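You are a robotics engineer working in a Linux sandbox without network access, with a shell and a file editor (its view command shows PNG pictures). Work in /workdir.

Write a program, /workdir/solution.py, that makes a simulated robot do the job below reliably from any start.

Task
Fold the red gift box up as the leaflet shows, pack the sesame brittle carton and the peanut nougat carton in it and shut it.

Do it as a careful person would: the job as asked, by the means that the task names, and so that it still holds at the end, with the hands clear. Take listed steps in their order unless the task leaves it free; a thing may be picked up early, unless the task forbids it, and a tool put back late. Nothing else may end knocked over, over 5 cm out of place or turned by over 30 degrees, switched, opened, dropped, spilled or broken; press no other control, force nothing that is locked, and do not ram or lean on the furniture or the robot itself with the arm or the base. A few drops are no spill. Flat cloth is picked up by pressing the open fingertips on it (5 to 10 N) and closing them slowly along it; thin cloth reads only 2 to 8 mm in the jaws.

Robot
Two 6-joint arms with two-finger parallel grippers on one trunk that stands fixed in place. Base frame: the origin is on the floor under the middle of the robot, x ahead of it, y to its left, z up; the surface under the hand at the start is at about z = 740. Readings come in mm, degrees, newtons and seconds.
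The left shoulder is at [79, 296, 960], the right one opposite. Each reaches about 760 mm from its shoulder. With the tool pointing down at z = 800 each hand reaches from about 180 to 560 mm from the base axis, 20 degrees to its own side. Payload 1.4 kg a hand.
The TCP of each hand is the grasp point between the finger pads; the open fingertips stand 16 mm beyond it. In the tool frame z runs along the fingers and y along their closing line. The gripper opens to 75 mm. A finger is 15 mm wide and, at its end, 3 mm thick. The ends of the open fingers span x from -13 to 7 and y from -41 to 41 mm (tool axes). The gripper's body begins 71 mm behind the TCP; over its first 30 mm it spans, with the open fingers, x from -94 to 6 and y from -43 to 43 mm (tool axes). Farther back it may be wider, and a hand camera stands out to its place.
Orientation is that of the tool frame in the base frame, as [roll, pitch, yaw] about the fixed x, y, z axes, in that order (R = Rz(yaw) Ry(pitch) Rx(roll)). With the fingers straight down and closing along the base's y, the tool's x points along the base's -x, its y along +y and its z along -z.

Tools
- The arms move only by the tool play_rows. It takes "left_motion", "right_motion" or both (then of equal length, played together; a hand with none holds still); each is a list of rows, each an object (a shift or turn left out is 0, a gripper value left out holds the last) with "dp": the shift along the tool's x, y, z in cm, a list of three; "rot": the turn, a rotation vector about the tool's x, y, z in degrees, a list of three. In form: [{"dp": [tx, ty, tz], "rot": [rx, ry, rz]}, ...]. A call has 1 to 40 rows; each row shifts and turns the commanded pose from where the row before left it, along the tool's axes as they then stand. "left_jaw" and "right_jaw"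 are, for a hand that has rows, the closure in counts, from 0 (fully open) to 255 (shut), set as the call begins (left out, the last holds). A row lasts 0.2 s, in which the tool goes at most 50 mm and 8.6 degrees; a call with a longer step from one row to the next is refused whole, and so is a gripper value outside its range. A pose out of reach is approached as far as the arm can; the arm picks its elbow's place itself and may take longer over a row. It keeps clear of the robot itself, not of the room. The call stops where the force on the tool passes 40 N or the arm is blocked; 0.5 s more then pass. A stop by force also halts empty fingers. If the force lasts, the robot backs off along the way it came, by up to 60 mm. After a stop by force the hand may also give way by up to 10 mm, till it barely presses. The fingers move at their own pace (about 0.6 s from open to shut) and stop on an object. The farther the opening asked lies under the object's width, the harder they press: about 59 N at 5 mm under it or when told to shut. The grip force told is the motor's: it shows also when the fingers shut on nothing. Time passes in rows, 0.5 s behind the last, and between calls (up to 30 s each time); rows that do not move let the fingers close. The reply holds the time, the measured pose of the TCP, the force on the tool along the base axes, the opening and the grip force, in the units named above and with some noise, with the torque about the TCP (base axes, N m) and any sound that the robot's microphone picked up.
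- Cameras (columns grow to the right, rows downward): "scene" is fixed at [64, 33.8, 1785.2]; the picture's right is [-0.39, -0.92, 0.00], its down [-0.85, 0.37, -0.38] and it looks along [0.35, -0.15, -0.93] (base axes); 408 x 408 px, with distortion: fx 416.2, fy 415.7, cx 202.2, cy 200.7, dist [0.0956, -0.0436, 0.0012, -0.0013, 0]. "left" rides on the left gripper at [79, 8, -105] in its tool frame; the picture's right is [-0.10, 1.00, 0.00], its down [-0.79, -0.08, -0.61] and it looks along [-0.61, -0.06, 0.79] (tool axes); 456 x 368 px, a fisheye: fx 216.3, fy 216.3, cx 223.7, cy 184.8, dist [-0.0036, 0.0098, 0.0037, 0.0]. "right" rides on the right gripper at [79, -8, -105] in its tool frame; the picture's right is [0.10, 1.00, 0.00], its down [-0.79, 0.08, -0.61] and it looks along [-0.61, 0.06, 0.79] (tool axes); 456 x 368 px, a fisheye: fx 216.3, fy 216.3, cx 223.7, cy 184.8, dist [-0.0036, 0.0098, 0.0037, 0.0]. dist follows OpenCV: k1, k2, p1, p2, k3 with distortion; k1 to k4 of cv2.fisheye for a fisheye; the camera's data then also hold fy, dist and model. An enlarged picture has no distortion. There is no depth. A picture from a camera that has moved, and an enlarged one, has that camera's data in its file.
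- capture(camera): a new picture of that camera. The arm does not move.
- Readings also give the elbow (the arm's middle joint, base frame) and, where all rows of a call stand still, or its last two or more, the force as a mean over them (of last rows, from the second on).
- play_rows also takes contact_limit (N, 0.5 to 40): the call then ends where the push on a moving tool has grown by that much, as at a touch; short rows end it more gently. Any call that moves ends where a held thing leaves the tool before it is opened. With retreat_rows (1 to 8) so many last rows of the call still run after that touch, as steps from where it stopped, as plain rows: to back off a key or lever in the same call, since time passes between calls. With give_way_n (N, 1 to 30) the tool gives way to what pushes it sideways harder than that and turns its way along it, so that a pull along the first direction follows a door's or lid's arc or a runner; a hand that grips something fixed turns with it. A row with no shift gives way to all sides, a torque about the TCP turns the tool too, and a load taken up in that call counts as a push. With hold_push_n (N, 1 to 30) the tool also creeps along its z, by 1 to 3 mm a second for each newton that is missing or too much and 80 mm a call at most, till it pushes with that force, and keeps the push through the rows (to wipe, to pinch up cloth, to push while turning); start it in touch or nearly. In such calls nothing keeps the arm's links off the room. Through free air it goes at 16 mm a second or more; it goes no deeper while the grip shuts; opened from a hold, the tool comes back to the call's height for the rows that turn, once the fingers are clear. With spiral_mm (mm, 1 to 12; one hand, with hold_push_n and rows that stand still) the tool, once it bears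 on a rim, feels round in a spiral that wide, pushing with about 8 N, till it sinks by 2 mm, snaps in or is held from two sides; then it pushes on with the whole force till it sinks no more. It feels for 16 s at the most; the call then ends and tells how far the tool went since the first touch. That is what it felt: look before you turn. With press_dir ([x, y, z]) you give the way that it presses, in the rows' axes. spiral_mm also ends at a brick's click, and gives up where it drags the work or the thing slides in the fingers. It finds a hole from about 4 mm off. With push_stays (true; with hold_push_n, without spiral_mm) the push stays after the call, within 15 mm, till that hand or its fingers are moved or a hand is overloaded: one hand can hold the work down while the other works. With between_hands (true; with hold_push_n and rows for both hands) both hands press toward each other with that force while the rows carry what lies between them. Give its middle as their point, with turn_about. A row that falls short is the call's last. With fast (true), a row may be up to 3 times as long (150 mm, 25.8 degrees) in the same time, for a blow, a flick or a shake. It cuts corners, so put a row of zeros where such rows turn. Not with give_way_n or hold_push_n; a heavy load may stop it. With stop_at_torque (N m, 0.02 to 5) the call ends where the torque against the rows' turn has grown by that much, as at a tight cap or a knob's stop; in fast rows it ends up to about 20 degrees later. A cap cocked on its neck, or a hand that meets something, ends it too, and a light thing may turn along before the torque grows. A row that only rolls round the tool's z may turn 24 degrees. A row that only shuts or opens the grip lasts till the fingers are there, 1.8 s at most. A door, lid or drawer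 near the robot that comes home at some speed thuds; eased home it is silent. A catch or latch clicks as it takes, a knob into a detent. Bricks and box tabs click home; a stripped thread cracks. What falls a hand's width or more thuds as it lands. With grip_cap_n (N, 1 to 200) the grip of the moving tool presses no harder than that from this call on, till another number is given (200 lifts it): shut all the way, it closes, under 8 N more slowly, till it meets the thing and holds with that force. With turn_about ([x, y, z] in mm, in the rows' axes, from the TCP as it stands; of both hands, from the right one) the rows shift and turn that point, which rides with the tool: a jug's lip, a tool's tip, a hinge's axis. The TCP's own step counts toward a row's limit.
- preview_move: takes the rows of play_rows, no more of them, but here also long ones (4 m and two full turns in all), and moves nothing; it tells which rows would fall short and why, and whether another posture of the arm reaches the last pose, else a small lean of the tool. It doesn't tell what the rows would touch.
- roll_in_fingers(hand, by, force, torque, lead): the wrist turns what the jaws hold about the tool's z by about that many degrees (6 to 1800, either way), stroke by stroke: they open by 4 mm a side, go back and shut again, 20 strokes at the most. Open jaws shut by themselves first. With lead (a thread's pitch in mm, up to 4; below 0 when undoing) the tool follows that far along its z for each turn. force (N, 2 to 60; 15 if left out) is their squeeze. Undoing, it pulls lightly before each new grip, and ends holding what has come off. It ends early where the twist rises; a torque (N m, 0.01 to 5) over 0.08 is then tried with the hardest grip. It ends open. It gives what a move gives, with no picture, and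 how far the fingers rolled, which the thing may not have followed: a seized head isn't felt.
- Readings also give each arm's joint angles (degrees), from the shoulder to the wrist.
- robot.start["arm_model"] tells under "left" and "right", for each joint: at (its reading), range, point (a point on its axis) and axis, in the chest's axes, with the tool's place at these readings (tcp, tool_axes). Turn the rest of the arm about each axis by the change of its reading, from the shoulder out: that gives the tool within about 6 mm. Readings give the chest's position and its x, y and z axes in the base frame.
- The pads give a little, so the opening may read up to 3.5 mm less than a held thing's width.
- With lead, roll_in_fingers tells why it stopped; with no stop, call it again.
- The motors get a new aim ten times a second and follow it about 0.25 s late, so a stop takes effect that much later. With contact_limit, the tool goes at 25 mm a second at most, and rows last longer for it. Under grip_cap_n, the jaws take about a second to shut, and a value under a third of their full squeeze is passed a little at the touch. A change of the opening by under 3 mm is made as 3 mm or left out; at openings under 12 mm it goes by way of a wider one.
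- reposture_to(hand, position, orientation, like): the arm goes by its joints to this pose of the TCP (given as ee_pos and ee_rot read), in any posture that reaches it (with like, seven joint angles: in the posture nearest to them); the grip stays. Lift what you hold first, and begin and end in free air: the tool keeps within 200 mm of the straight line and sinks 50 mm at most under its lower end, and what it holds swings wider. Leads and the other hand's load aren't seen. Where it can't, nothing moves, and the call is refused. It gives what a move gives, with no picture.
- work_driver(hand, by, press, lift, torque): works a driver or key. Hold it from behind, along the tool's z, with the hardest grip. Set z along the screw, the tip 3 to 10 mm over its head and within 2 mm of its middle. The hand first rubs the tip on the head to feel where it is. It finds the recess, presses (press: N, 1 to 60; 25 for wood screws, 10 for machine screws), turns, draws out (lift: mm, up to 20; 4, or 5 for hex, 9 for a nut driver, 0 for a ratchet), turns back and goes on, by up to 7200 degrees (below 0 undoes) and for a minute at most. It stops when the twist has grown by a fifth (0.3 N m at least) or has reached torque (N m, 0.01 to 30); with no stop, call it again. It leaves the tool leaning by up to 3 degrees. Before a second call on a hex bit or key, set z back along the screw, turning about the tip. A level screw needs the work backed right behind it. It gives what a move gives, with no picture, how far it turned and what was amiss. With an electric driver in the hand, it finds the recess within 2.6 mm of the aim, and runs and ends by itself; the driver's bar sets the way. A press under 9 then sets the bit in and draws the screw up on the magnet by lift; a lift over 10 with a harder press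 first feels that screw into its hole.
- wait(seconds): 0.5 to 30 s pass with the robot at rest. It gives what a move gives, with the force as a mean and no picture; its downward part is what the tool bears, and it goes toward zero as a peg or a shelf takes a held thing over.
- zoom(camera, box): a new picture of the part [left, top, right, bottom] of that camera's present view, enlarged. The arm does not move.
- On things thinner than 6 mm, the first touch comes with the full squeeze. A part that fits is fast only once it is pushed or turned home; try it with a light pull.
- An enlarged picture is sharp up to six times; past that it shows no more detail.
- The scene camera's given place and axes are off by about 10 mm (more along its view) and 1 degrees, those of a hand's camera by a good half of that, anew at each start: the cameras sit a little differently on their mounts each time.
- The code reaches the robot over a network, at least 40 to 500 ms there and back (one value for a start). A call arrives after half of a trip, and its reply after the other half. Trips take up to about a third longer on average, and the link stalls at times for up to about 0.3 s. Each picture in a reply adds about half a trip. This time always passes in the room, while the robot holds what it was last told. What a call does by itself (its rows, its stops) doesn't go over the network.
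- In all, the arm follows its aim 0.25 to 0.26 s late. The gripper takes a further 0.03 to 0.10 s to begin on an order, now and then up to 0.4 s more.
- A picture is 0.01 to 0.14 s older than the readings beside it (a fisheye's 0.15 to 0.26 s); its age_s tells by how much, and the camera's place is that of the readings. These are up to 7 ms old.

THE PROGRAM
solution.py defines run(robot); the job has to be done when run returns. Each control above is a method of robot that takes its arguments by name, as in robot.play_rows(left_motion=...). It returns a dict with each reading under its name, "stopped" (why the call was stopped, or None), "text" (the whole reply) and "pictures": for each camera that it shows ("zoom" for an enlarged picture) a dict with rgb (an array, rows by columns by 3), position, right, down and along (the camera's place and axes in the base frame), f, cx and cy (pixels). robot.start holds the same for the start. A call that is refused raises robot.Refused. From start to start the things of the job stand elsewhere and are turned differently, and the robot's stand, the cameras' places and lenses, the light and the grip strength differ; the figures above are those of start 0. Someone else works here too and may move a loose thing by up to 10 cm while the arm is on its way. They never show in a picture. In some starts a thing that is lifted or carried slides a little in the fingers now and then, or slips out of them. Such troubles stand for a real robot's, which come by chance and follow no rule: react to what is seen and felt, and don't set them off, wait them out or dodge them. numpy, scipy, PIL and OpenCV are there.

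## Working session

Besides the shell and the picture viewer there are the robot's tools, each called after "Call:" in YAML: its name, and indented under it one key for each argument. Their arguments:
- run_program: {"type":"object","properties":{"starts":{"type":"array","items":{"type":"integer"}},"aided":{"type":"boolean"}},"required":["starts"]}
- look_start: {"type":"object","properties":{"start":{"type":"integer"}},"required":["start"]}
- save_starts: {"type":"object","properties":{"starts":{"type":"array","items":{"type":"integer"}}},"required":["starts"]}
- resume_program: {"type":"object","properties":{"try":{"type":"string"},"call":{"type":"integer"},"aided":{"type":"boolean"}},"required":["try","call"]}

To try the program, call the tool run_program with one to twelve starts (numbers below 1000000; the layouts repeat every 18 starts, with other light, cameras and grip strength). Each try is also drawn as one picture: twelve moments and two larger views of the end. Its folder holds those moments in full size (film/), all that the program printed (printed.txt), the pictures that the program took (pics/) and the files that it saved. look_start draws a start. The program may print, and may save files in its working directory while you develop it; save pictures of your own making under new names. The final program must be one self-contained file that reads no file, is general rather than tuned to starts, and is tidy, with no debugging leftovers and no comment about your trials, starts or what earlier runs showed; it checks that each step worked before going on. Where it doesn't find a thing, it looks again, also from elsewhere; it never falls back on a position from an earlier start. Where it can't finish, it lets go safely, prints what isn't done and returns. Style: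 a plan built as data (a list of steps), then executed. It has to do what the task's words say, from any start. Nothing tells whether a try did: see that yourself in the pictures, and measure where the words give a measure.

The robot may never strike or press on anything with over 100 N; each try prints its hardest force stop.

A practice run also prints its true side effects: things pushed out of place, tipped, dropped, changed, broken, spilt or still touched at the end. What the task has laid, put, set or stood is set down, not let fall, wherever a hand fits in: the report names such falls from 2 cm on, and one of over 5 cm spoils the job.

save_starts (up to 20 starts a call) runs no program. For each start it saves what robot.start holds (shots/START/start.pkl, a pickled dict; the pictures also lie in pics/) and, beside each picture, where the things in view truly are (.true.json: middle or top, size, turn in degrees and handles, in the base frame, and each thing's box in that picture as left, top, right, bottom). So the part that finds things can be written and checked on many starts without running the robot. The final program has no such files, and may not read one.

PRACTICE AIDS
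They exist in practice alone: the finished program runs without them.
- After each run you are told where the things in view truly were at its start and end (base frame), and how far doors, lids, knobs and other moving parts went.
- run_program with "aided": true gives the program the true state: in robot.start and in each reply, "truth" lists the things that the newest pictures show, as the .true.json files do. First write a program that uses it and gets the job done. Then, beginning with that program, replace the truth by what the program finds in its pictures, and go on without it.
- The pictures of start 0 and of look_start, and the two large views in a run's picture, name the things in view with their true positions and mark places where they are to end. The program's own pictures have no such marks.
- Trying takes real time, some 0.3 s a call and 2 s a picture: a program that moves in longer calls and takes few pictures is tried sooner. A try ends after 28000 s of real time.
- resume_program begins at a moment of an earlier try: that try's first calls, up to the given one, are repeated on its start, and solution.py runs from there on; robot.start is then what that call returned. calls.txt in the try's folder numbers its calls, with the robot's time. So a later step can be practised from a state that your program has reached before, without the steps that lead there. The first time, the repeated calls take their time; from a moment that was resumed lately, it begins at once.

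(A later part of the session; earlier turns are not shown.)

```bash
cd /workdir && cat src/j_job.py
```

```text
# ---------------------------------------------------------------- folding and packing

def springs_back_to(angle):
    """Where a crease comes to rest that was bent this far."""
    return 0.6 * (angle - 13)


class Job(Bench):
    """The steps of the leaflet. Each begins and ends with both hands watching the box."""

    def __init__(self, robot):
        super().__init__(robot)
        self.arms_known = False
        self.locked = set()         # sides whose tabs have clicked home

    def calibrate(self):
        self.learn_arms()
        self.arms_known = True

    def pin(self, hand, pose, force=19):
        """Presses the flat card to the table with this force."""
        self.go({hand: [backed_off(pose, 70), backed_off(pose, 9)]}, jaws={hand: 75})
        self.go({hand: [pose, pushing(pose, -force * UP)]}, speed=20)

    def unpin(self, hand, pose):
        self.go({hand: [pose, backed_off(pose, 80)]}, speed=100)

    def bend(self, hand, pose, angles, force, most):
        """Pushes a crease through these angles, as hard as it takes to keep up; returns the angle reached."""
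        for angle in angles:
            waypoint, way = pose(angle), (pose(angle + 1) - pose(angle - 1))[:3] / 2
            for _ in range(3):
                self.go({hand: [pushing(waypoint, force * unit(way))]}, speed=50)
                lag = (waypoint[:3] - self.rig.felt(hand, waypoint[9:])) @ unit(way)
                force = np.clip(force + np.clip(0.12 * lag, -1, 1.2), 0, most)
                if lag < 5:
                    break
        return angle - lag / np.linalg.norm(way)

    def prise(self, hand, fold, crease, edge, heading, lean, top, press, grip):
        """Squeezes a flat panel between its crease and its free edge, and tips it up to the angle top."""
        rig, crease, edge = self.rig, vec(crease, 0), vec(edge, 0)
        out, width = unit(edge - crease), np.linalg.norm(edge - crease)
        finger, wide = crease - 11 * out, width + 16

        def pose(*arguments, **options):
            return spanning(finger, out, heading, lean, *arguments, **options)

        self.go({other(hand): [ASIDE]}, self.stand())
        self.go({hand: [shifted(pose(wide), z=50)]}, jaws={hand: wide}, rest=1, grip_cap_n=200)
        self.check_unmoved(hand)
        start, tilt = max(0, self.angle(fold)), 0
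        self.go({hand: [shifted(pose(wide), z=8)]}, speed=60)
        finger = finger - rig.off(hand, pose(wide))
        self.go({hand: [pose(wide, share=0.5), pose(wide, 0, 7, 0.4)]}, speed=22)
        span = width * cos(start) + 1
        self.go({hand: [pose(wide, 0, 7, 0.4)]}, jaws={hand: span}, rest=3)
        finger = finger + rig.off(hand, pose(span))
        self.go({hand: [pose(span, 0, press, 0.9)]}, speed=40, may_slide=True)
        self.go({hand: [pose(span, 0, press, 0.9)]}, jaws={hand: span - 3.3}, grip_cap_n=grip, rest=4, may_slide=True)
        for number, ahead in enumerate(np.linspace(0, top - start, int((top - start) / 15) + 2)[1:]):
            if rig.opening(hand) < min(span, width * cos(start)) - 8:
                break
            span, tilt = rig.opening(hand), ahead
            self.go({hand: [pose(span, tilt, press)]}, jaws={hand: 1 - number % 2}, grip_cap_n=grip, speed=40, may_slide=True)
        self.go({hand: [pose(75, tilt, press / 2)]}, jaws={hand: 75}, grip_cap_n=200, rest=2)
        self.go({hand: [pose(75, tilt), backed_off(pose(75, tilt), 25), shifted(pose(75), z=90)]})
        return {fold: springs_back_to(start + tilt)}

    def lift_front_wall(self):
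        return self.prise('right', 'front', (-24, -53.5), (-24, -111.8), 0, 12, 52, 18, 10)

    def lift_wing(self):
        self.go({'right': [BESIDE_LID]})
        expected = self.prise('right', 'right wing', (70, 174), (119.7, 174), -90, 34, 38, 14, 7)
        self.go({'right': [BESIDE_LID]})
        return expected

    def pinch_flat_wing(self):
        """Slips a finger under the wing of the flat lid, turns the wing up and takes it."""
        axes = tool(*lid_lift(0, 0, 45)[3:6])

        def lower_finger(at, back=0.0, force=(0, 0, 0)):
            return aim_axes(at, axes, force, vec(1, -12, 15.5 - back))

        self.pin('left', ON_LID, 12)
        self.go({'right': [BESIDE_LID, lower_finger((130, 166, 40))]}, jaws={'right': 24}, rest=1)
        self.check_unmoved('right')
        self.go({'right': [lower_finger((126, 166, 9))]}, speed=60)
        self.go({'right': [lower_finger((125, 166, 2.5), 0, (0, 0, -1)), lower_finger((112, 166, 2.5), 0, (-3, 0, -1))]}, speed=20)
        path = [lower_finger(folded(wing=wing).place('right wing', (119.7, 166, 0)), back)
                for wing, back in ((20, 7), (30, 9), (40, 12), (46, 16))]
        deep = aim_axes(folded(wing=46).place('right wing', (98, 166, 0)), axes, point=vec(0, -12, 8))
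        self.go({'right': path + [deep]}, speed=40)
        self.pinch({'right': lid_lift(0, 0, 45)}, eased=6, speed=20)
        self.unpin('left', ON_LID)
        self.pin('left', ON_SIDE_WALL)

    def raise_back_wall(self):
        """Lifts the lid by its wing and so bends the back wall well past upright, for it springs back."""
        if self.angle('back') < 10:
            self.pinch_flat_wing()
        else:
            self.pin('left', ON_SIDE_WALL)
            self.check_unmoved('right')
            pose = lid_lift(self.angle('back'), self.angle('lid'), self.angle('right wing'))
            self.go({'right': [backed_off(pose, 50), pose]}, jaws={'right': 30}, speed=80)
            self.pinch({'right': pose}, eased=6)
        self.go({'right': [lid_lift(back, lid, wing, 1) for back, lid, wing in
                           ((15, 5, 45), (30, 9, 45), (45, 11, 45), (60, 13, 45), (75, 15, 42))
                           if back > min(self.angle('back'), 70)]}, speed=40)
        self.pinch({'right': lid_lift(75, 15, 42, 1)})
        reached = self.bend('right', lid_push, (85, 97, 109, 121, 132, 143, 153, 161), 3.5, 12)
        self.rig.call('wait', seconds=25)
        self.go({'right': [lid_lift(125, -33, 18), lid_lift(105, -24, 20), lid_lift(92, -18, 22)]}, speed=40)
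        self.rig.jaws({'right': 30})
        self.go({'right': [backed_off(lid_lift(92, -18, 22), 55)]})
        self.unpin('left', ON_SIDE_WALL)
        ears = min(0, 1.4 * (143 - reached))
        return {'back': springs_back_to(reached) + 3, 'lid': -20, 'right wing': 23, 'left back ear': ears, 'right back ear': ears}

    def raise_front_wall(self):
        self.pin('left', ON_SIDE_WALL)
        self.check_unmoved('right')
        self.go({'right': [aim(at, 0, (10, -20)) for at in ((60, -122, 100), (30, -121, 40), (30, -119, 9))]}, jaws={'right': 0})
        self.go({'right': [aim((30, -107, 9), 0, (10, -20))] + [front_push(a) for a in range(35, 111, 15)]}, speed=50)
        reached = self.bend('right', front_push, (125, 138, 148), 3.2, 9)
        self.rig.call('wait', seconds=25)
        self.go({'right': [backed_off(front_push(a), 0) for a in (120, 100, 75)] + [aim((40, -80, 110), 0, (10, -20))]}, speed=80)
        self.unpin('left', ON_SIDE_WALL)
        return {'front': springs_back_to(reached) + 10}

    def fold_ear(self, hand, wall):
        def push(angle):
            return ear_push(wall, angle)

        way = 1 if wall == 'front' else -1
        self.pin(other(hand), ON_SIDE_WALL)
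        self.check_unmoved(hand)
        first = -5 if wall == 'front' else -25
        behind, after = backed_off(shifted(push(first), y=-20 * way), 0), backed_off(push(72), 0)
        over, clear = ((30, 0, 55), (35, 0, 55)) if wall == 'front' else ((50, -5, 45), (50, -25, 50))
        self.go({hand: [shifted(behind, *over), behind]}, jaws={hand: 0})
        self.go({hand: [push(angle) for angle in np.linspace(first, 112, 7)]}, speed=50)
        reached = self.bend(hand, push, (131, 149, 164), 1.2, 3)
        self.go({hand: [backed_off(push(angle), 0) for angle in (140, 112, 92)] + [after, shifted(after, *clear)]}, speed=70)
        self.unpin(other(hand), ON_SIDE_WALL)
        return {f'{hand} {wall} ear': springs_back_to(reached) - 4, wall: self.angle(wall) - 7}

    def raise_side_wall(self, side):
        """One hand tips the box by its front wall, so that the other gets under the side wall."""
        def low(x, z):
            return aim((x, -18, z), -90, (47, -18))

        holder = other(side)
        self.pinch_front_wall(holder)
        self.look([side], drift=4, expect={'front': 90})
        self.go({side: [low(225, 70), low(212, 14)], holder: [wall_pinch(tilt=7)]}, jaws={side: 0}, rest=1)
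        self.go({side: [low(182, 14)]}, speed=60)
        self.go({side: [side_push(25, 3, 0.3)], holder: [wall_pinch()]}, speed=40)
        self.go({side: [side_push(a, a / 9, 0.6) for a in (40, 55, 70, 80, 92)] + [side_push(90, 35, 1)]}, speed=60, rest=10)
        path = [side_push(a, 10, 0) for a in (80, 60, 40)]
        self.go({side: path + [shifted(path[-1], 35, 0, 25), aim((200, -50, 170), -30, (15, -10))]}, speed=80)
        self.free_front_wall(holder)
        return {side + ' outer': 47, side + ' top': 4, side + ' inner': 4, 'front': 82}

    def straighten_back_wall(self, hand):
        """Pulls the back wall upright by its ear, which else stands too high for the side wall to go over it."""
        back, ear = self.angle('back'), self.angle(hand + ' back ear')
        taken, pulled = ear_pinch(back, ear), ear_pinch(91, 96, (0, -0.3, -1))
        self.go({hand: [shifted(taken, 0, -25, 50), taken]}, jaws={hand: 26})
        self.pinch({hand: taken}, eased=20)
        self.go({hand: [ear_pinch(back, 96), pulled]}, speed=30, rest=1, may_slide=True)
        self.rig.jaws({hand: 26})
        self.go({hand: [shifted(backed_off(pulled, 0), 0, -25, 50)]})
        self.watch([hand])
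        self.look([hand], expect={'back': 88, hand + ' outer': self.angle(hand + ' outer')})

    def press_tabs_home(self, side, grip):
        """Holds the doubled side wall lightly and draws the fingers down it, till its tabs click."""
        rig, clicks = self.rig, self.rig.clicks
        try:
            for closure in range(3):
                self.go({side: [side_squeeze(force=1)]}, jaws={side: closure}, grip_cap_n=200, speed=30, rest=4, may_slide=True)
                if rig.opening(side) < 6.7 and rig.reading[side + '_grip_force'] > 30:
                    break
            height = rig.felt(side)[2]
            for force in (2, *grip + vec(4, 8, 11, 14, 17, 20)):
                if rig.clicks == clicks and rig.felt(side)[2] > 8:
                    self.go({side: [side_squeeze(z=height, force=force)]}, jaws={side: 0}, grip_cap_n=grip, speed=30, rest=3,
                            may_slide=True)
        finally:
            if rig.clicks > clicks:
                self.locked.add(side)
                self.belief.fix({f'{side} {part}': 89.5 for part in ('outer', 'top', 'inner', 'front ear', 'back ear')})
                self.belief.fix({'front': 89.5, 'back': 88.5})
        here = side_squeeze(z=rig.felt(side)[2])
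        self.go({side: [here]}, may_slide=True)
        self.go({side: [here]}, jaws={side: 24 if side in self.locked else 16}, rest=4, grip_cap_n=200)

    def roll_over(self, side):
        """Rolls the inner wall over into the box, which leaves the fingers astride both walls."""
        outer = self.angle(side + ' outer')
        inner = outer + self.angle(side + ' top') + self.angle(side + ' inner')
        if inner > 245:
            return self.go({side: [shifted(side_squeeze(72, 95), y=-20), side_squeeze(72)]}, jaws={side: 36}, speed=80)
        start = shifted(side_roll(inner - 4, outer - 4), x=14)
        self.go({side: [shifted(start, 15, 0, 60), start]}, jaws={side: 50})
        self.go({side: [side_roll(a, min(90, a - inner + outer - 2), 0.8)
                        for a in np.linspace(inner + 2, max(120, inner + 45), 4)]}, speed=60, rest=1)
        self.bend(side, side_roll, [a for a in (140, 160, 180, 200, 218) if a > min(inner + 45, 210)], 1.2, 5)
        self.go({side: [side_squeeze(68, 26, 2), side_squeeze(68, force=3)]}, jaws={side: 26}, speed=40, may_slide=True)

    def lock_side_wall(self, side):
        """One hand holds the front wall upright while the other doubles the side wall over the ears."""
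        holder = other(side)
        self.pinch_front_wall(holder)
        self.look([side], drift=4, expect={'front': 90})
        if self.angle('back') < 85 and self.angle(side + ' inner') < 30:
            self.straighten_back_wall(side)
        self.roll_over(side)
        for part in ('outer', 'top', 'inner'):
            self.belief.assume(f'{side} {part}', 85, 10)
        for grip in (7, 10, 13):
            self.press_tabs_home(side, grip)
            if side in self.locked:
                break
            self.go({side: [side_squeeze(force=-3)]}, speed=30, may_slide=True)
        self.go({side: [shifted(side_squeeze(z=95), y=-20)]}, jaws={side: 24 if side in self.locked else 40}, may_slide=True)
        self.free_front_wall(holder)
        if side not in self.locked:
            raise Setback('the tabs did not click')

    def pack(self, name):
        """Lays a carton in the box: the first along the back wall, the second before it."""
        if name in self.packed:
            return
        y, tilt = (-23, 8) if self.packed else (26, -17)
        hand, lean = self.ways_to_pack(self.cartons[name][0])[0]
        size = self.take(name, hand, lean)

        def over(x, y, z, tilt=0.0):
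            waypoint = aim_axes((x, y, z), turn((1, 0, 0), -tilt) @ tool(0, lean, 0), point=HELD)
            return in_room(hand, waypoint, self.belief.pose)

        lay = self.carried[1]
        out, behind, _ = self.belief.to_box(lay[:3])
        path = [over(215, behind - 40, CARRY_HEIGHT)] * int(abs(out) < 200 and behind > 80) + [over(215, -10, 45)]
        self.carry(name, size, [vec(waypoint[:3], lay[3:]) for waypoint in path] + [over(205, -25, 92)], rest=1)
        self.check_unmoved(other(hand))
        self.carry(name, size, [over(0, 0, 92), over(0, 0.8 * y, 72, tilt), over(0, y, 45, tilt)], speed=90)
        self.set_down(name, size, over(0, y, CARD + 1 + 9 * cos(tilt) + 20 * abs(sin(tilt)), tilt),
                      [over(0, 0.8 * y, 45, tilt), over(0, 0.4 * y, 70, tilt / 2), over(0, -5, 105)])

    def fold_wings(self):
        """Each hand bends its wing past square, in turn, while the other steadies the lid."""
        def both(right, left, **options):
            self.go({'right': right, 'left': left}, **options)

        def at(wing, lid=-12):
            return wing_pinch(lid, wing, 1)

        taken = {hand: wing_pinch(self.angle('lid'), self.angle(hand + ' wing')) for hand in HANDS}
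        self.go({hand: [backed_off(pose, 50), pose] for hand, pose in taken.items()}, jaws=dict.fromkeys(HANDS, 30), speed=80, rest=1)
        self.pinch(taken)
        both([at(25, -20), at(45)], [at(25, -20), at(45)], speed=70)
        both([at(45)], [at(wing) for wing in (65, 85, 108)], speed=70, rest=25)
        both([at(wing) for wing in (45, 45, 65, 85, 108)], [at(80), at(55)], speed=70, rest=25)
        both([at(80, -3), at(55, -3)], [at(55, -3)], speed=70)
        last = wing_pinch(-3, 55)
        both([last], [last], jaws=dict.fromkeys(HANDS, 30), rest=3)
        both([backed_off(last, 50)], [backed_off(last, 50)])
        return {'left wing': 55, 'right wing': 55, 'lid': -17}

    def fold_tuck(self):
        """The left hand holds the box while the right one leans the lid back and bends the tuck well past square."""
        self.pinch_front_wall('left')
        self.look(['right'], drift=4)
        taken = tuck_pinch(self.angle('lid'), self.angle('tuck'))
        self.go({'right': [shifted(taken, 80, -30, 0), shifted(taken, x=42), taken]}, jaws={'right': 30}, speed=100, rest=1)
        self.pinch({'right': taken})
        self.go({'right': [tuck_pinch(*key) for key in ((-10, 30), (-18, 60, 1), (-30, 90, 2), (-43, 112, 2), (-58, 130, 3))
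                           if key[1] > self.angle('tuck')]}, speed=60)
        self.rig.call('wait', seconds=25)
        last = tuck_pinch(-2, 68)
        self.go({'right': [tuck_pinch(-28, 92), last]}, speed=60)
        self.go({'right': [last]}, jaws={'right': 30}, rest=3)
        self.go({'right': [shifted(last, x=45), shifted(last, 110, -30, 0)]})
        self.free_front_wall('left')
        return {'tuck': 70, 'lid': -17, 'right wing': 50}

    def enter_wings(self):
        """Both hands press the wings in and lower the lid till the wings are between the side walls."""
        def both(path, **options):
            self.go(dict.fromkeys(HANDS, path), **options)

        lid = min(self.angle('lid'), 20)
        both([lid_corner(lid, 75, 8, 25), lid_corner(lid, 42, 8), lid_corner(lid, 30, 4)], jaws=dict.fromkeys(HANDS, 50), speed=80, rest=1)
        path = [lid_corner(lid + 3, 18, 1, force=(-0.3, -0.5, -0.5))]
        path += [lid_corner(angle, out, force=(-0.7, -0.5, -0.5)) for angle, out in ((lid + 8, 8), (0, 0), (15, 0), (30, 0)) if angle > lid + 4]
        both(path + [lid_corner(angle, up=4, force=(-0.6, -0.6, -1)) for angle in (45, 58)], speed=50, rest=1)
        both([lid_corner(58, 12, up=4, force=(0, 0, -0.7))], speed=40, rest=20)
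        both([lid_corner(58, 12, 10, 4), lid_corner(58, 20, 25, 4), lid_corner(58, 100, 25, 4)], speed=50)
        return {'lid': 35, 'left wing': 87, 'right wing': 87, 'tuck': self.angle('tuck')}

    def shut_lid(self):
        """Squeezes the tuck under, leads it in behind the front wall and presses the lid down."""
        def grip(lid, tuck, force=0.0):
            pose = ridge_grip(lid, tuck, min(lid + tuck / 2 - 90, 40), force)
            self.go({'right': [pose]}, jaws={'right': ridge_span(tuck)}, speed=40, rest=1)

        lid, tuck = self.angle('lid'), self.angle('tuck')
        self.go({'left': [ASIDE]})
        path = [ridge_grip(angle, tuck, -4) for angle in (lid - 14, lid, (lid + 54) / 2, 54)]
        self.go({'right': [shifted(path[0], 90, 0, 10), path[0]]}, jaws={'right': ridge_span(tuck)}, speed=100, grip_cap_n=200)
        self.go({'right': path[1:]}, speed=50, rest=1)
        for angle in (84, 96, 106, 116, 126, 136):
            grip(54, angle, np.interp(angle, [80, 126], [0, 1.5]))
        for lid, tuck in ((62, 136), (69, 136), (69, 120)):
            grip(lid, tuck, 1.5)
        opening = ridge_span(120) + 8
        self.rig.jaws({'right': opening})
        self.go({'right': [lid_press(69, opening, 1)]}, speed=40)
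        self.go({'right': [lid_press(80, opening, 2), lid_press(90, opening, 3)]}, speed=30, rest=5)
        self.go({'right': [shifted(lid_press(90, opening), z=50)]})
        return {'lid': 88, 'tuck': 90}
```

```bash
cd /workdir && cat src/g_find.py src/c_view.py
```

```text
# ---------------------------------------------------------------- finding things

CARTON = np.array([112.0, 40.0, 18.0])
CARTONS = ('sesame brittle', 'peanut nougat')


def climb(score, start, steps, rounds):
    """The best value near start, and where it is, found in ever shorter steps along each variable."""
    best, at, steps = score(start), start, vec(steps)
    for _ in range(rounds):
        for _ in range(8):
            before = best
            for step in np.diag(steps)[steps > 0]:
                for trial in (at + step, at - step):
                    value = score(trial)
                    if value > best:
                        best, at = value, trial
                        break
            if best == before:
                break
        steps = steps / 2
    return best, at


def placed(rings, pose):
    rot, shift = turn(UP, pose[2]), vec(pose[:2], TABLE)
    return [points @ rot.T + shift for points in rings]


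class Silhouette:
    """How well outlines, put at a pose [x, y, yaw] on the table, cover a thing's colour in some shots."""

    def __init__(self, shots, thing):
        self.shots = [(shot, shot.evidence(thing)) for shot in shots]

    def sums(self, rings, pose):
        rings = placed(rings, pose)
        return np.sum([shot.covered(evidence, rings) for shot, evidence in self.shots], 0)

    def score(self, rings, pose):
        return self.sums(rings, pose)[0]

    def best_pose(self, rings, poses, keep, steps):
        """Climbs from the best few of these poses."""
        poses = sorted(poses, key=lambda pose: -self.score(rings, pose))[:keep]
        return max((climb(lambda pose: self.score(rings, pose), vec(pose), steps, 4) for pose in poses),
                   key=lambda found: found[0])


def seek_box(shots, shape, around, reach, yaws):
    """The pose, within reach of a place and near one of the yaws, at which this shape covers the most red."""
    offsets = np.linspace(-reach, reach, 5)
    poses = [(around[0] + x, around[1] + y, yaw) for x in offsets for y in offsets for yaw in yaws]
    return Silhouette(shots, 'box').best_pose(shape.rings(), poses, 6, (reach / 5, reach / 5, 8))[1]


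def match_box(belief, shots, drift):
    """Brings the believed box onto the red in these shots; returns the share of its outline that then fits."""
    belief.put_in_room(shots)
    silhouette = Silhouette(shots, 'box')
    expected = belief.mean[belief.BLANK].copy()
    spread = vec(drift, drift, drift / 2.5, np.sqrt(np.diag(belief.cov)[belief.ANGLES]))
    doubtful = np.flatnonzero(spread[3:] > 4) + 3

    def score(state):
        surprise = np.log1p(((state - expected) / spread) ** 2).sum()
        surprise += 5 * np.abs(state[3:] - np.clip(state[3:], *FOLD_RANGES.T)).sum()
        return silhouette.score(Shape(state[3:]).rings(), state[:3]) - 40 * surprise

    steps = np.zeros(len(expected))
    steps[:3], steps[doubtful] = (6, 6, 3), 8
    state = climb(score, expected, steps, 2)[1]
    for i in doubtful:
        trials = [vec(state[:i], angle, state[i + 1:]) for angle in range(*FOLD_RANGES[i - 3], 8)]
        state = max([state] + trials, key=score)
    for pair in combinations(np.flatnonzero(spread[3:] > 15), 2):
        if CARRIED[pair[1] + 1, pair[0]]:
            trials = np.tile(state, (100, 1))
            trials[:, np.add(pair, 3)] = list(product(*(np.linspace(*FOLD_RANGES[i], 10) for i in pair)))
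            state = max((climb(score, trial, steps * (spread > 15), 2) for trial in [state] + sorted(trials, key=score)[-3:]),
                        key=lambda found: found[0])[1]
    belief.mean[belief.BLANK] = climb(score, state, steps, 4)[1]
    belief.loosen(max(drift, np.linalg.norm(belief.pose - expected[:3]) / 3))
    return np.mean([belief.fit(shot) for shot in shots])


class Table:
    """A map of the table top: where it is, where it is free, and from where to where it is clear ahead."""
    CELL = 4.0
    CORNER = np.array([40.0, -560.0])

    def __init__(self, shots):
        cells = np.moveaxis(np.indices((185, 280)), 0, -1)
        points = np.dstack([self.CORNER + cells * self.CELL, np.full(cells.shape[:2], TABLE)])
        bare, covered, other = np.zeros((3, *cells.shape[:2]), 'u1')
        for shot in shots:
            pixels, colours = shot.project(points), shot.colours
            seen, plain = shot.shows(pixels), sample((colours['table'] | colours['box']).astype('u1'), pixels)
            bare += seen & plain
            covered += seen & (plain == 0) & (sample(shot.dark, pixels) == 0)
            other |= seen & sample(colours['other'].astype('u1'), pixels)
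        covered = cv2.morphologyEx((2 * covered > bare).astype('u1'), cv2.MORPH_OPEN, np.ones((3, 3)))
        bare = cv2.morphologyEx(cv2.morphologyEx(np.sign(bare), cv2.MORPH_OPEN, np.ones((3, 3))), cv2.MORPH_CLOSE, np.ones((3, 3)))
        self.top = cv2.morphologyEx(bare, cv2.MORPH_CLOSE, np.ones((19, 19)))
        self.free, self.other = bare & (1 - (other | covered)), other
        self.x, self.aside = points[:, 0, 0], np.abs(points[0, :, 1]) > 130
        self.front = np.median(self.x[np.argmax(self.top[:, ~self.aside], 0)])

    @property
    def back(self):
        blocked = (self.free[:, ~self.aside] == 0) & (self.x > self.front + 330)[:, None] | (self.x == self.x[-1])[:, None]
        return np.percentile(self.x[np.argmax(blocked, 0)], 30)

    def make_free(self, pose, size):
        """Takes a carton off the map, and with it the table that it hid."""
        near, around = (self.layer(placed(cuboid(size + [more, more, 0]), pose)) for more in (30, 90))
        self.free |= near | around & self.top & (1 - self.other)

    def read(self, layer, points):
        """A layer's values at these points of the room; 0 off the map."""
        cells = np.round((points[..., :2] - self.CORNER) / self.CELL).astype(int)
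        nearest = np.clip(cells, 0, np.subtract(layer.shape, 1))
        return layer[nearest[..., 0], nearest[..., 1]] * (cells == nearest).all(-1)

    def layer(self, rings):
        """The cells within these outlines."""
        layer = np.zeros_like(self.free)
        for points in rings:
            cells = (points[:, :2] - self.CORNER) / self.CELL
            cv2.fillPoly(layer, [np.round(cells[:, ::-1] * 8).astype('i4')], 1, shift=3)
        return layer

    def clearance(self, taken):
        """How far each cell is from the nearest one that is taken."""
        return np.minimum(cv2.distanceTransform((taken == 0).astype('u1'), cv2.DIST_L2, 5), 250) * self.CELL


def cuboid(size):
    """The outlines of the top and the sides of a block that stands on the table."""
    foot = np.array([[1, 1, 0], [-1, 1, 0], [-1, -1, 0], [1, -1, 0]]) * size / 2
    top = foot + size * UP
    return [ring(top, 40)] + [ring(np.array([foot[i - 1], foot[i], top[i], top[i - 1]]), 40) for i in range(4)]


def seek_carton(shots, name, table):
    """The pose [x, y, yaw] of a carton and its size as it lies, or None."""
    poses = []
    for shot in shots:
        mask = cv2.morphologyEx(shot.colours[name].astype('u1'), cv2.MORPH_CLOSE, np.ones((3, 3)))
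        _, labels, stats, _ = cv2.connectedComponentsWithStats(cv2.erode(mask, np.ones((3, 3))))
        for label in np.argsort(-stats[1:, cv2.CC_STAT_AREA])[:6] + 1:
            points = shot.on_level(np.argwhere(labels == label)[:, ::-1], TABLE + 14)[:, :2]
            if len(points) > 40 and table.read(table.top, points).mean() > 0.7:
                along = np.linalg.eigh(np.cov(points.T))[1][:, 1]
                poses.append(vec(points.mean(0), np.degrees(np.arctan2(along[1], along[0]))))
    if not poses:
        return None
    silhouette = Silhouette(shots, name)
    flat, on_edge = CARTON, CARTON[[0, 2, 1]]
    score, pose = silhouette.best_pose(cuboid(flat), poses, 3, (8, 8, 8))
    other_score, other_pose = silhouette.best_pose(cuboid(on_edge), [pose], 1, (8, 8, 8))
    pose, size = (other_pose, on_edge) if other_score > 1.05 * score else (pose, flat)
    score, pixels = silhouette.sums(cuboid(size), pose)
    return (pose, size) if score > max(0.45 * pixels, 150) else None


# ---------------------------------------------------------------- pictures

class View:
    """A picture with its lens and the camera's place and axes (right, down, along)."""

    def __init__(self, picture):
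        self.rgb = picture['rgb']
        self.place = np.array(picture['position'], float)
        self.rot = matrix(rotvec(np.array([picture['right'], picture['down'], picture['along']], float).T))
        self.focal = np.array([picture['f'], picture.get('fy', picture['f'])])
        self.centre = np.array([picture['cx'], picture['cy']])
        self.fisheye = picture.get('model') == 'fisheye'
        self.dist = picture.get('dist')
        r, g, b = cv2.GaussianBlur(self.rgb.astype('f4'), (0, 0), 0.6).transpose(2, 0, 1)
        self.red = (r - np.maximum(g, b)) / (r + g + 12) - np.maximum(0, (g - b) / (r + 12) - 0.12)
        self.red_step = r - 1.17 * g
        dark = (np.maximum(r, np.maximum(g, b)) < 0.5 * np.percentile(r, 85)) & (self.red < 0.14)
        self.dark = cv2.dilate(cv2.morphologyEx(dark.astype('u1'), cv2.MORPH_OPEN, np.ones((3, 3))), np.ones((5, 5)))

    @cached_property
    def colours(self):
        """Which pixels show the table, the box, each carton, other coloured things and glare."""
        rgb = cv2.GaussianBlur(self.rgb.astype('f4'), (0, 0), 0.7) + 1
        r, g, b = rgb.transpose(2, 0, 1)
        wood = (g > 0.72 * r) & (g < 1.06 * r) & (b > 0.55 * g) & (b < 0.92 * g) & (r > 70)
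        r, g, b = (rgb / (np.median(rgb[wood], 0) if wood.any() else 150)).transpose(2, 0, 1)
        top, low = np.maximum(r, np.maximum(g, b)), np.minimum(r, np.minimum(g, b))
        green, blue = g - np.maximum(r, b) > 0.1 * top, (b > 1.7 * g) & (b - g > 0.25)
        purple = (r - g > 0.05 * top) & (b - r > 0.2 * top)
        return {'table': (top - low < 0.11 * top) & (top > 0.5) & (top < 1.25),
                'box': self.red > 0.18,
                'sesame brittle': (np.minimum(r, g) - b > 0.24 * top) & (np.abs(r - g) < 0.2 * top) & (top > 0.35),
                'peanut nougat': (g - r > 0.23 * top) & (b > 1.08 * g) & (b < 1.6 * g) & (b - r > 0.22),
                'other': (green | blue | purple) & (top > 0.35),
                'glare': top > 1.15}

    def evidence(self, thing):
        """1 where a pixel speaks for the thing, -1 where it speaks against it, 0 where the thing may be hidden."""
        colours = self.colours
        if thing == 'box':
            rest = -1.0 * (~(colours['sesame brittle'] | colours['peanut nougat']) & (self.dark == 0))
        else:
            rest = np.where(colours['table'] | colours['box'] | colours['other'], -1, 0.4 * colours['glare'])
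        return np.where(colours[thing], 1, rest).astype('f4')

    def covered(self, evidence, rings):
        """The sum of the evidence within the pictures of these outlines, and the number of pixels that it rests on."""
        mask = np.zeros(evidence.shape, 'u1')
        pixels = np.round(self.project(np.vstack(rings)) * 8).astype('i4')
        for outline in np.split(pixels, np.cumsum([len(points) for points in rings])[:-1]):
            cv2.fillPoly(mask, [outline], 1, shift=3)
        values = evidence[mask.view(bool)]
        return values.sum(), np.count_nonzero(values)

    def on_level(self, pixels, height):
        """The points of a level plane that these pixels show."""
        rays = self.rays(pixels)
        return self.place + rays * (height - self.place[2]) / np.minimum(rays[..., 2:], -0.05)

    def lens(self, x):
        """Pixels of points given in the camera's own axes."""
        k = self.dist
        if self.fisheye:
            r = np.hypot(x[..., 0], x[..., 1]) + 1e-9
            t = np.arctan2(r, x[..., 2])
            u = x[..., :2] * (t * np.polyval([k[3], k[2], k[1], k[0], 1], np.minimum(t, 1.4) ** 2) / r)[..., None]
        else:
            u = x[..., :2] / np.maximum(x[..., 2:], 1e-3)
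        return u * self.focal + self.centre

    def project(self, points):
        return self.lens((points - self.place) @ self.rot)

    def rays(self, pixels):
        want = (np.asarray(pixels, float) - self.centre) / self.focal
        u = want.copy()
        for _ in range(5):
            if self.fisheye:
                t = np.linalg.norm(u, axis=-1, keepdims=True) + 1e-9
                x = np.concatenate([u / t * np.sin(t), np.cos(t)], -1)
            else:
                x = np.concatenate([u, np.ones_like(u[..., :1])], -1)
            u = u + want - (self.lens(x) - self.centre) / self.focal
        return unit(x) @ self.rot.T

    def shows(self, pixels):
        height, width = self.rgb.shape[:2]
        framed = (pixels > 3).all(-1) & (pixels < [width - 4, height - 4]).all(-1)
        return framed & (np.linalg.norm(pixels - self.centre, axis=-1) < 228)


def sample(image, pixels):
    flat = pixels.reshape(-1, pixels.shape[-2], 2).astype('f4')
    values = cv2.remap(image, flat[..., 0], flat[..., 1], cv2.INTER_LINEAR, borderMode=cv2.BORDER_REPLICATE)
    return values.reshape(pixels.shape[:-1] + image.shape[2:])


def outline_points(view, shape):
    """Points of the blank's edges that show against the background: place, panel, pixel and outward normal."""
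    panel = EDGES[:, 0].astype(int)
    rot, shift = shape.rot[panel], shape.shift[panel]
    from_inside = np.einsum('ni,ni->n', view.place - shift, rot[:, :, 2]) > CARD / 2
    points = np.einsum('nij,nj->ni', rot, np.c_[EDGES[:, 1:3], from_inside * CARD]) + shift
    pixels = view.project(points)
    along = view.project(points + np.einsum('nij,nj->ni', rot[:, :, :2], EDGES[:, 3:5])) - pixels
    normals = unit(np.c_[-along[:, 1], along[:, 0]]) * np.where(from_inside, 1, -1)[:, None]
    keep = np.flatnonzero(view.shows(pixels) & ((points - view.place) @ view.rot[:, 2] > 5))
    for off in (1.5, 4, -2.5):
        if len(keep):
            hit = np.isfinite(shape.first_hit(view.place, view.rays(pixels[keep] + off * normals[keep])))
            keep = keep[hit == (off < 0)]
    if len(keep):
        keep = keep[sample(view.dark, pixels[keep]) == 0]
    weight = np.minimum(1, np.linalg.norm(along[keep], axis=1) * 4 / 3)
    return points[keep], panel[keep], pixels[keep], normals[keep], weight


def find_edges(view, pixels, normals, reach):
    """How far along each normal, within its reach, the picture goes from red to not red (nan where it does not)."""
    span = np.ceil(reach.max()) + 3
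    steps = np.arange(-span, span + 0.1, 0.5)
    at = pixels[:, None] + steps[None, :, None] * normals[:, None]
    red, level = np.clip(sample(view.red, at), 0.1, 0.3), sample(view.red_step, at)
    offs, at = steps[6:-6], at[:, 6:-6]
    fall = (level[:, 5:-7] - level[:, 7:-5]) / np.maximum(level[:, 1:-11], 8)
    good = red[:, :-12] + red[:, 2:-10] - red[:, 10:-2] - red[:, 12:] > 0.22
    good &= view.shows(at) & (sample(view.dark, at) == 0) & (np.abs(offs) <= reach[:, None])
    best = np.argmax(np.where(good, np.minimum(fall, 0.5) - 0.4 * np.abs(offs) / (reach[:, None] + 4), -9), 1)
    rows = np.arange(len(best))
    near = np.clip(best[:, None] + np.arange(-3, 4), 0, len(offs) - 1)
    weight = np.clip(fall[rows[:, None], near], 0, None) ** 2 + 1e-9
    return np.where(good[rows, best], (weight * offs[near]).sum(1) / weight.sum(1), np.nan)


def finger_end(view, outward):
    """The pixel of the dark finger's very end in an enlarged picture; outward is the way that it points."""
    level = cv2.GaussianBlur(view.rgb[..., 0].astype('f4'), (0, 0), 1.0)
    dark = level < 0.6 * np.percentile(level, 3) + 0.4 * np.percentile(level, 45)
    count, labels, stats, _ = cv2.connectedComponentsWithStats(dark.astype('u1'))
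    rooted = [i for i in range(1, count) if (labels[-1] == i).any() and not (labels[0] == i).any()]
    if not rooted:
        return None
    pixels = np.argwhere(labels == max(rooted, key=lambda i: stats[i, cv2.CC_STAT_AREA]))[:, ::-1]
    ahead = pixels @ outward
    end = pixels[ahead > ahead.max() - view.focal[0] / 120]
    end = end.mean(0) + (ahead.max() - (end @ outward).mean()) * outward
    radius = view.focal[0] / 12
    filled = (np.linalg.norm(pixels - end, axis=1) < radius).sum() / (np.pi * radius ** 2)
    return end if 0.12 < filled < 0.24 else None
```

```bash
cd /workdir && cat src/d_arm.py && sed -n 1,60p src/h_pose.py && cat dev/harness.py && cat lg.sh
```

```text
# ---------------------------------------------------------------- the arms

TIP = np.array([1.0, 0.0, 16.0])                            # end of the shut fingers, in the tool frame
STIFFNESS = np.radians([80, 80, 80, 10, 10, 10]) * 1000     # N mm for each degree that a joint trails
STICTION = np.array([0.28, 0.85, 0.45, 0.52, 0.57, 0.42])   # degrees by which a moving joint trails
BACKLASH = np.array([0.18, 0.05, 0.03, 0.08, 0.06, 0.04])
SAG = np.array([0.0, 0.054, 0.138, 0.2, 0.6, 0.0]) / 1000   # degrees unseen by the motor, for each N mm
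FINGER_BACK = ring(np.array([(6.5, -62), (6.5, 16), (-4, 16), (-14, 2), (-30, -18), (-48, -34), (-65, -43), (-90, -50)]), 2)
FINGER_THICKNESS = np.interp(-FINGER_BACK[:, 1], [-16, 0, 15, 35, 55, 70], [3, 5.5, 8, 15, 23, 24])
HOUSING = np.array([(85, 0, -121, 22), *product([-44], [0], (-110, -150, -190), [20]),     # balls: x, y, z and radius
                    *product((-88, -44, 1), (-37, 0, 37), (-68, -95), [0])])
TRUNK_FRONT, TRUNK_HEIGHTS = 157, (790, 858)                # the part of the robot that stands out toward the table
# What a start changes: joint offsets, shift and tilt of the arm's base, shift and tilt of the camera.
ARM_ERROR = vec(np.zeros(9), -0.15, -0.9, np.zeros(7))
ARM_SPREAD = vec(1, 1, 1, 4, 1.5, 2.5, [15] * 3, 0.3, 0.3, 0.1, [8] * 3, [0.6] * 3)


def fingers(opening, sides=(-1, 1)):
    """Points all round the fingers, in the tool frame."""
    return np.vstack([np.c_[FINGER_BACK[:, 0], side * (opening / 2 + thick), FINGER_BACK[:, 1]]
                      for side in sides for thick in (0 * FINGER_THICKNESS, FINGER_THICKNESS)])


class Arm:
    """One arm's kinematics, as its motors read them and as they truly are."""
    JOINTS = [0, 1, 3, 4, 5, 6]

    def __init__(self, model, chest, axes):
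        axes = np.array(axes, float).T
        self.zero = np.array(model['at'])[self.JOINTS]
        self.range = np.array(model['range'])[self.JOINTS] + [1.0, -1.0]
        self.points = np.array(model['point'])[self.JOINTS] @ axes.T + chest
        self.axes = unit(np.array(model['axis'])[self.JOINTS] @ axes.T)
        self.tcp = axes @ model['tcp'] + chest
        self.tcp_rot = matrix(rotvec(axes @ np.array(model['tool_axes']).T))
        self.error = ARM_ERROR.copy()

    @property
    def limits(self):
        """The readings at which the joints are within their range, both as read and in truth."""
        return self.range - np.c_[np.minimum(self.error[:6], 0), np.maximum(self.error[:6], 0)]

    def chain(self, q):
        """The tool's place and axes, and a point and the axis of each joint."""
        rot, shift, points, axes = np.eye(3), np.zeros(3), [], []
        for axis, point, angle in zip(self.axes, self.points, q - self.zero):
            points.append(rot @ point + shift)
            axes.append(rot @ axis)
            step = turn(axis, angle)
            rot, shift = rot @ step, shift + rot @ (point - step @ point)
        return rot @ self.tcp + shift, rot @ self.tcp_rot, np.array(points), np.array(axes)

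    def sag(self, q):
        p, rot, points, axes = self.chain(q)
        masses = [((points[1] + points[2]) / 2, 1.3, 2), ((points[2] + points[3]) / 2, 1.0, 3), (points[4], 0.45, 4),
                  (points[5], 0.4, 5), (p + rot @ vec(-22, 0, -111), 0.85, 6)]
        torque = np.zeros(6)
        for centre, mass, joints in masses:
            torque[:joints] -= 9.81 * mass * np.cross(axes[:joints], centre - points[:joints])[:, 2]
        return SAG * torque

    def base(self):
        rot = matrix(self.error[9:12])
        return rot, self.points[0] - rot @ self.points[0] + self.error[6:9]

    def true_chain(self, q, lead=0.0):
        """Like chain, but in truth, for readings q of joints that last moved the way of lead."""
        p, rot, points, axes = self.chain(q + self.error[:6] + self.sag(q) - BACKLASH * lead)
        tilt, shift = self.base()
        return tilt @ p + shift, tilt @ rot, points @ tilt.T + shift, axes @ tilt.T

    def solve(self, p, rot, point, q):
        """The readings, searched from q, at which a point of the tool truly is at p and the tool has these axes.

        Also returns whether the pose is reached; at a joint's limit the axes may be a little off.
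        """
        tilt, shift = self.base()
        p, rot, bias = tilt.T @ (p - shift), tilt.T @ rot, self.error[:6] + self.sag(q)
        low, high = self.limits.T
        for lever in [200] * 25 + [15] * 10:
            at, now, points, axes = self.chain(q + bias)
            at = at + now @ point
            miss = vec(p - at, lever * np.radians(rotvec(rot @ now.T)))
            jac = np.vstack([np.cross(axes, at - points).T, lever * axes.T])
            free = np.ones(6, bool)
            for _ in range(2):
                step = np.linalg.solve((jac * free).T @ (jac * free) + lever / 8 * np.eye(6), (jac * free).T @ miss)
                free &= np.where(step > 0, q < high, q > low)
            q = np.clip(q + np.degrees(step * min(1, 0.4 / (np.abs(step).max() + 1e-9))), low, high)
            if np.abs(miss).max() < 0.05:
                break
        reached = np.linalg.norm(miss[:3]) < 2 and np.degrees(np.linalg.norm(miss[3:]) / lever) < 12
        return np.clip(q + bias - self.error[:6] - self.sag(q), low, high), reached

    def ease(self, q, opening):
        """How far a posture keeps from the joints' limits, a straight elbow and the trunk; below 0 it is too near."""
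        p, rot, _, _ = self.chain(q)
        balls = np.vstack([HOUSING, np.pad(fingers(opening), ((0, 0), (0, 1)))])
        x, _, z = (p + balls[:, :3] @ rot.T).T
        outside = np.c_[x - TRUNK_FRONT, np.maximum(TRUNK_HEIGHTS[0] - z, z - TRUNK_HEIGHTS[1])]
        gap = (np.linalg.norm(np.maximum(outside, 0), axis=1) - balls[:, 3]).min()
        return min(np.minimum(q - self.limits[:, 0], self.limits[:, 1] - q).min() - 4, (q[2] - 35) / 2, (gap - 18) / 2)


# ---------------------------------------------------------------- where the hands go
# All in the box frame and written for the right hand; the left hand takes the mirror image.

WATCH = aim((150, -40, 150), -20, (35, -12))
OTHER_WATCH = aim((170, -70, 190), -60, (10, -15))
SURVEY = [aim((200, -40, 210), -90), aim((190, 10, 190), -65, (10, -18))]
OUTWARD = aim((370, 10, 210), -90)
CLOSE_VIEWS = [aim((40, -40, 150), -70), aim((60, -60, 110), -10, (20, 0)),
               aim((10, -50, 110), -120, (5, -20)), aim((30, 0, 100), -50, (25, -20))]
BESIDE_LID = aim((170, 100, 100), -80, (25, -20))
ASIDE = aim((260, -50, 190), -70, (10, -5))


def folded(**angles):
    """The blank with these creases, on both sides alike, at these angles and the others flat."""
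    return Shape([angles.get(fold.split(' ', 1)[-1].replace(' ', '_'), 0) for fold in FOLDS])


def keyed(keys, at):
    """The row of a table at this value of its first column."""
    keys = np.array(keys, float)
    return np.array([np.interp(at, keys[:, 0], column) for column in keys.T[1:]])


def touching(shape, name, waypoint, opening=0.0, sides=(-1, 1)):
    """The waypoint, shifted square to a panel till the fingers just touch the panel's outer face."""
    i = NAMES.index(name)
    points = ((fingers(opening, sides) - waypoint[9:]) @ tool(*waypoint[3:6]).T + waypoint[:3] - shape.shift[i]) @ shape.rot[i]
    over = within(OUTLINES[i], points[:, :2])
    return shifted(waypoint, *-shape.normal(name) * points[over, 2].max()) if over.any() else waypoint


def pinching(shape, name, at, bearing, force=(0, 0, 0), point=TIP):
    """The fingers either side of a panel at a point of it, coming from this bearing on the flat blank."""
    rot = shape.rot[NAMES.index(name)] @ turn(UP, bearing) @ np.array([[0, 0, -1], [-1, 0, 0], [0, 1, 0]])
    return aim_axes(shape.place(name, (*at, CARD / 2)), rot, force, point)


def pinning(at, heading, lean):
    """Both open fingertips on the flat card, the hand leaning toward its camera."""
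    lean = lean * vec(cos(heading), sin(heading))
    return aim(vec(at, 1), heading, lean, point=lowest(heading, lean))


ON_LID = pinning((48, 165), -35, 30)
ON_SIDE_WALL = pinning((178, -5), 0, 32)


def spanning(finger, out, heading, lean, opening, tilt=0.0, force=0.0, share=1.0):
    """One fingertip on the card at a place and the other toward out, the hand tipped over the first by tilt.

    The first finger takes this share of the force.
    """
    lean = lean * vec(cos(heading), sin(heading))
    point = lowest(heading, lean)
    point[1] = (opening / 2 + 2) * (1 - 2 * share) * np.sign(tool(heading)[:, 1] @ out)
    rot = turn(np.cross(out, UP), tilt - 2) @ tool(heading, *lean)
    return aim_axes(finger + share * CARD * UP + (opening + 4) * (1 - share) * out, rot, -force * UP, point)


import pickle,base64,zlib,time,traceback,sys
np.set_printoptions(precision=1,suppress=True,linewidth=200)
JOINTS=False;TRUTH={};FRESH=set();CALLS=[0];LOOKS=[];LOG=open('log.txt','w');CLOCK=[0];NOTES=[]
def log(*a): LOG.write('%4d %4.0f '%(CALLS[0],CLOCK[0])+' '.join(map(str,a))+'\n');LOG.flush()
_print=print
def print(*a): log('!!',*a);NOTES.append(' '.join(map(str,a))[:110])
def tname(n): return n.replace('red gift box ','').replace(' wall top',' top').replace(' wall','').replace('lid wing','wing').replace(' flap','').replace(' carton','')
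def note(r):
    for t in r.get('truth',[]): TRUTH[tname(t['name'])]=t;FRESH.add(tname(t['name']))
def caller():
    f=sys._getframe(2);o=[]
    while f:
        if f.f_code.co_name not in('go','move','<dictcomp>','<listcomp>','call','jaws','shot','carry_out','run','both','look','hlook') and 'self' in f.f_locals and isinstance(f.f_locals['self'],Bench): o.append('%s:%d'%(f.f_code.co_name,f.f_lineno))
        f=f.f_back
    return '<'.join(o[:2])
_call=Rig.call
def call(self,control,**kw):
    r=_call(self,control,**kw);CALLS[0]+=1;CLOCK[0]=r.get('clock',CLOCK[0])
    if control=='play_rows': FRESH.clear()
    note(r)
    if control=='play_rows':
        extra=[l[:160] for l in r['text'].split('\n') if l and not l.startswith(('left_','right_','clock','chest','left joints','right joints','stops so far'))]
        s=''
        for h in HANDS:
            if h+'_motion' in kw:
                w=self.present(h);R=turn(UP,self.belief.yaw);d=self.felt(h)*[1 if h=='right' else -1,1,1]-self.belief.to_box(w[:3])
                s+=' %s%s d%s F%s o%.1f%s'%(h[0],self.belief.to_box(w[:3]).round().astype(int),d.round().astype(int),(vec(r[h+'_force'])@R).round().astype(int),r[h+'_opening'],' g%.0f'%r[h+'_grip_force'] if r[h+'_grip_force']>1.5 else '')
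        log('  mv',caller(),s,r['stopped'] or '',extra or '')
        if PEEK and any(p in caller() for p in PEEK):
            r2=_call(self,'capture',camera='scene');CALLS[0]+=1;note(r2);log('     peek',tangles(),tbox(),*[(h[0],self.joints(h).round(),self.planned[h].round()) for h in HANDS if h+'_motion' in kw and JOINTS])
    return r
Rig.call=call
def short(n): return ''.join(w[0] for w in n.split()) if ' ' in n else n
def tangles(): return ' '.join(short(n)+'=%.0f'%TRUTH[n]['now'] for n in FOLDS if n in FRESH and abs(TRUTH[n]['now'])>0.7 and abs(TRUTH[n]['now']-90)>2.6)
def tbox():
    t=TRUTH.get('red gift box');return '' if 'red gift box' not in FRESH else '(%d %d %d%s)'%(*t['centre'][:2],t['yaw'],' tilt %d'%t['tilt'] if t['tilt'] else '')
def cmp(b):
    o=[]
    for n in FOLDS:
        a=b.angle(n);t=TRUTH[n]['now'] if n in FRESH else None
        if (t is not None and abs(t-a)>3) or(abs(a)>2 and abs(a-90)>3): o.append(short(n)+'=%.0f'%a+('' if t is None else '/%.0f'%t)+('*' if t is not None and abs(t-a)>5 else ''))
    return ' '.join(o)
_shot=Rig.shot
def shot(self,camera,box=None):
    s=_shot(self,camera,box);s.call=CALLS[0];return s
Rig.shot=shot
def meta(s): return dict(call=s.call,camera=s.camera,mount=s.mount,play=s.play,q=s.q,lead=s.lead)
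_match=match_box
def match_box(belief,shots,drift):
    rec=dict(mean=belief.mean.copy(),cov=belief.cov.copy(),drift=drift,shots=[meta(s) for s in shots],truth={n:TRUTH[n] for n in FRESH})
    share=_match(belief,shots,drift);LOOKS.append(rec);rec['after']=belief.mean.copy()
    log('  look',caller(),''.join(s.camera[0] for s in shots),'%.2f'%share,belief.pose,tbox(),cmp(belief));return share
_seek=seek_carton
def seek_carton(shots,name,table):
    r=_seek(shots,name,table);t=TRUTH.get(name) if name in FRESH or len(shots)>2 else None
    if 'check_cartons'in caller()[:14] and not(r and t and np.linalg.norm(r[0][:2]-t['centre'][:2])>25): return r
    log('  carton',caller(),name[:6],len(shots),r and(r[0],r[1][2]),t and(t['centre'],t['yaw'],t['tilt']));return r
def flat(o): return {k:v for k,v in o.__dict__.items() if k not in('rig','belief','arms','robot','go','table','place','shots')}
def checkpoint(job,k):
    rig=job.rig;d=flat(rig);d['reading']={k:v for k,v in rig.reading.items() if k not in('pictures','truth')}
    pickle.dump(dict(step=k,calls=CALLS[0],rig=d,belief=flat(rig.belief),arms={h:flat(a) for h,a in rig.arms.items()},job=flat(job),table=job.table.__dict__),open('ck_%02d.pkl'%k,'wb'))
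def restore(robot):
    global UNTIL
    _,UNTIL,state=min(STATES,key=lambda s:np.abs(vec(robot.start['left_joint angles'],robot.start['right_joint angles'])-s[0]).sum())
    d=pickle.loads(zlib.decompress(base64.b64decode(state)))
    rig=Rig.__new__(Rig);rig.__dict__.update(d['rig']);rig.robot=robot;rig.__dict__.setdefault('clicks',0);rig.arms={}
    for h in HANDS: a=rig.arms[h]=Arm.__new__(Arm);a.__dict__.update(d['arms'][h]);a.__dict__.setdefault('range',a.__dict__.get('limits'))
    b=rig.belief=Belief.__new__(Belief);b.__dict__.update(d['belief']);b.arms=rig.arms;b.__dict__.setdefault('free',np.ones(len(FOLDS),bool))
    for h in HANDS: rig.arms[h].error=b.mean[b.ARM[h]]
    job=Job.__new__(Job);job.__dict__.update(d['job']);job.rig,job.belief,job.go=rig,b,rig.go;job.shots=[];job.__dict__.setdefault('packed',set(CARTONS[:max(0,d['step']-14)]))
    job.table=Table.__new__(Table);job.table.__dict__.update(d['table']);CALLS[0]=d['calls'];note(robot.start);T=job.table;T.__dict__.setdefault('x',40+4.*np.arange(185));T.__dict__.setdefault('aside',np.abs(-560+4*np.arange(280))>130)
    if T.free.shape[1]==235: T.free,T.top=[np.pad(np.pad(a,((0,0),(40,0)),mode='edge'),((0,0),(0,5))) for a in(T.free,T.top)]
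    return job,d['step']
def run(robot):
    note(robot.start);job,k0=restore(robot) if STATES and robot.start['clock']>1 else(Job(robot),0);plan=make_plan();k=k0;ok=True;t0=time.time()
    try:
        for k in range(k0,min(len(plan),UNTIL)):
            step=plan[k];log('STEP',k,step.name);n=[0]
            def counted(job,act=step.action):
                n[0]+=1
                if n[0]>1: NOTES.append('again %d'%k);log('!! again',step.name)
                return act(job)
            ok=carry_out(job,step._replace(action=counted),plan[k+1:])
            if not ok: job.withdraw();break
            checkpoint(job,k+1)
            if k==0: log('table',job.table.front,job.table.back);cv2.imwrite('map.png',np.dstack([job.table.free*255]*2+[job.table.top*255])[::-1,::-1])
            if step.name in globals().get('AFTER',{}): AFTER[step.name](job)
    except Exception: ok=False;log(traceback.format_exc());NOTES.append(traceback.format_exc()[-300:])
    pickle.dump((LOOKS,{h:a.__dict__ for h,a in job.rig.arms.items()}),open('looks.pkl','wb'))
    log('END',ok,k);_print('OK' if ok else 'FAILED','step',k,'t=%.0f real=%.0f'%(CLOCK[0],time.time()-t0),' | '.join(NOTES)[:700])
#!/bin/bash
# lg.sh RUN from-step [to-step]
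f=runs/$1/log.txt
awk -v a=$2 -v b=${3:-$2} '$3=="STEP"{s=$4} s>=a&&s<=b' $f | sed -E 's/^ *([0-9]+) +[0-9]+ +/\1 /; s/<[a-z_]+:[0-9]+//; s/mv //; s/\[ +/[/g; s/  +/ /g; s/np.float64//g; s/array//g; s/\(the readings are from.*//; s/; the commanded pose.*//' | cut -c1-${W:-170}
```

```bash
cd /workdir && ls -d runs/078* 2>/dev/null || ls | head -30; grep -n "stopped\|fell short" */078_start31/printed.txt 2>/dev/null | head
```

```text
runs/078_start11
runs/078_start18
runs/078_start20
runs/078_start21
runs/078_start24
runs/078_start25
runs/078_start26
runs/078_start28
runs/078_start31
runs/078_start32
runs/078_start33
runs/078_start35
1:FAILED step 13 t=978 real=1430 again 3 | roll the right inner wall in: a move fell short (stopped in row 2 (right hand): the force on the tool passed i | roll the right inner wall in: the box was not found | roll the right inner wall in: the box was not found | roll the right inner wall in: the box was not found | roll the right inner wall in: the box was not found | roll the right inner wall in: the box was not found
```

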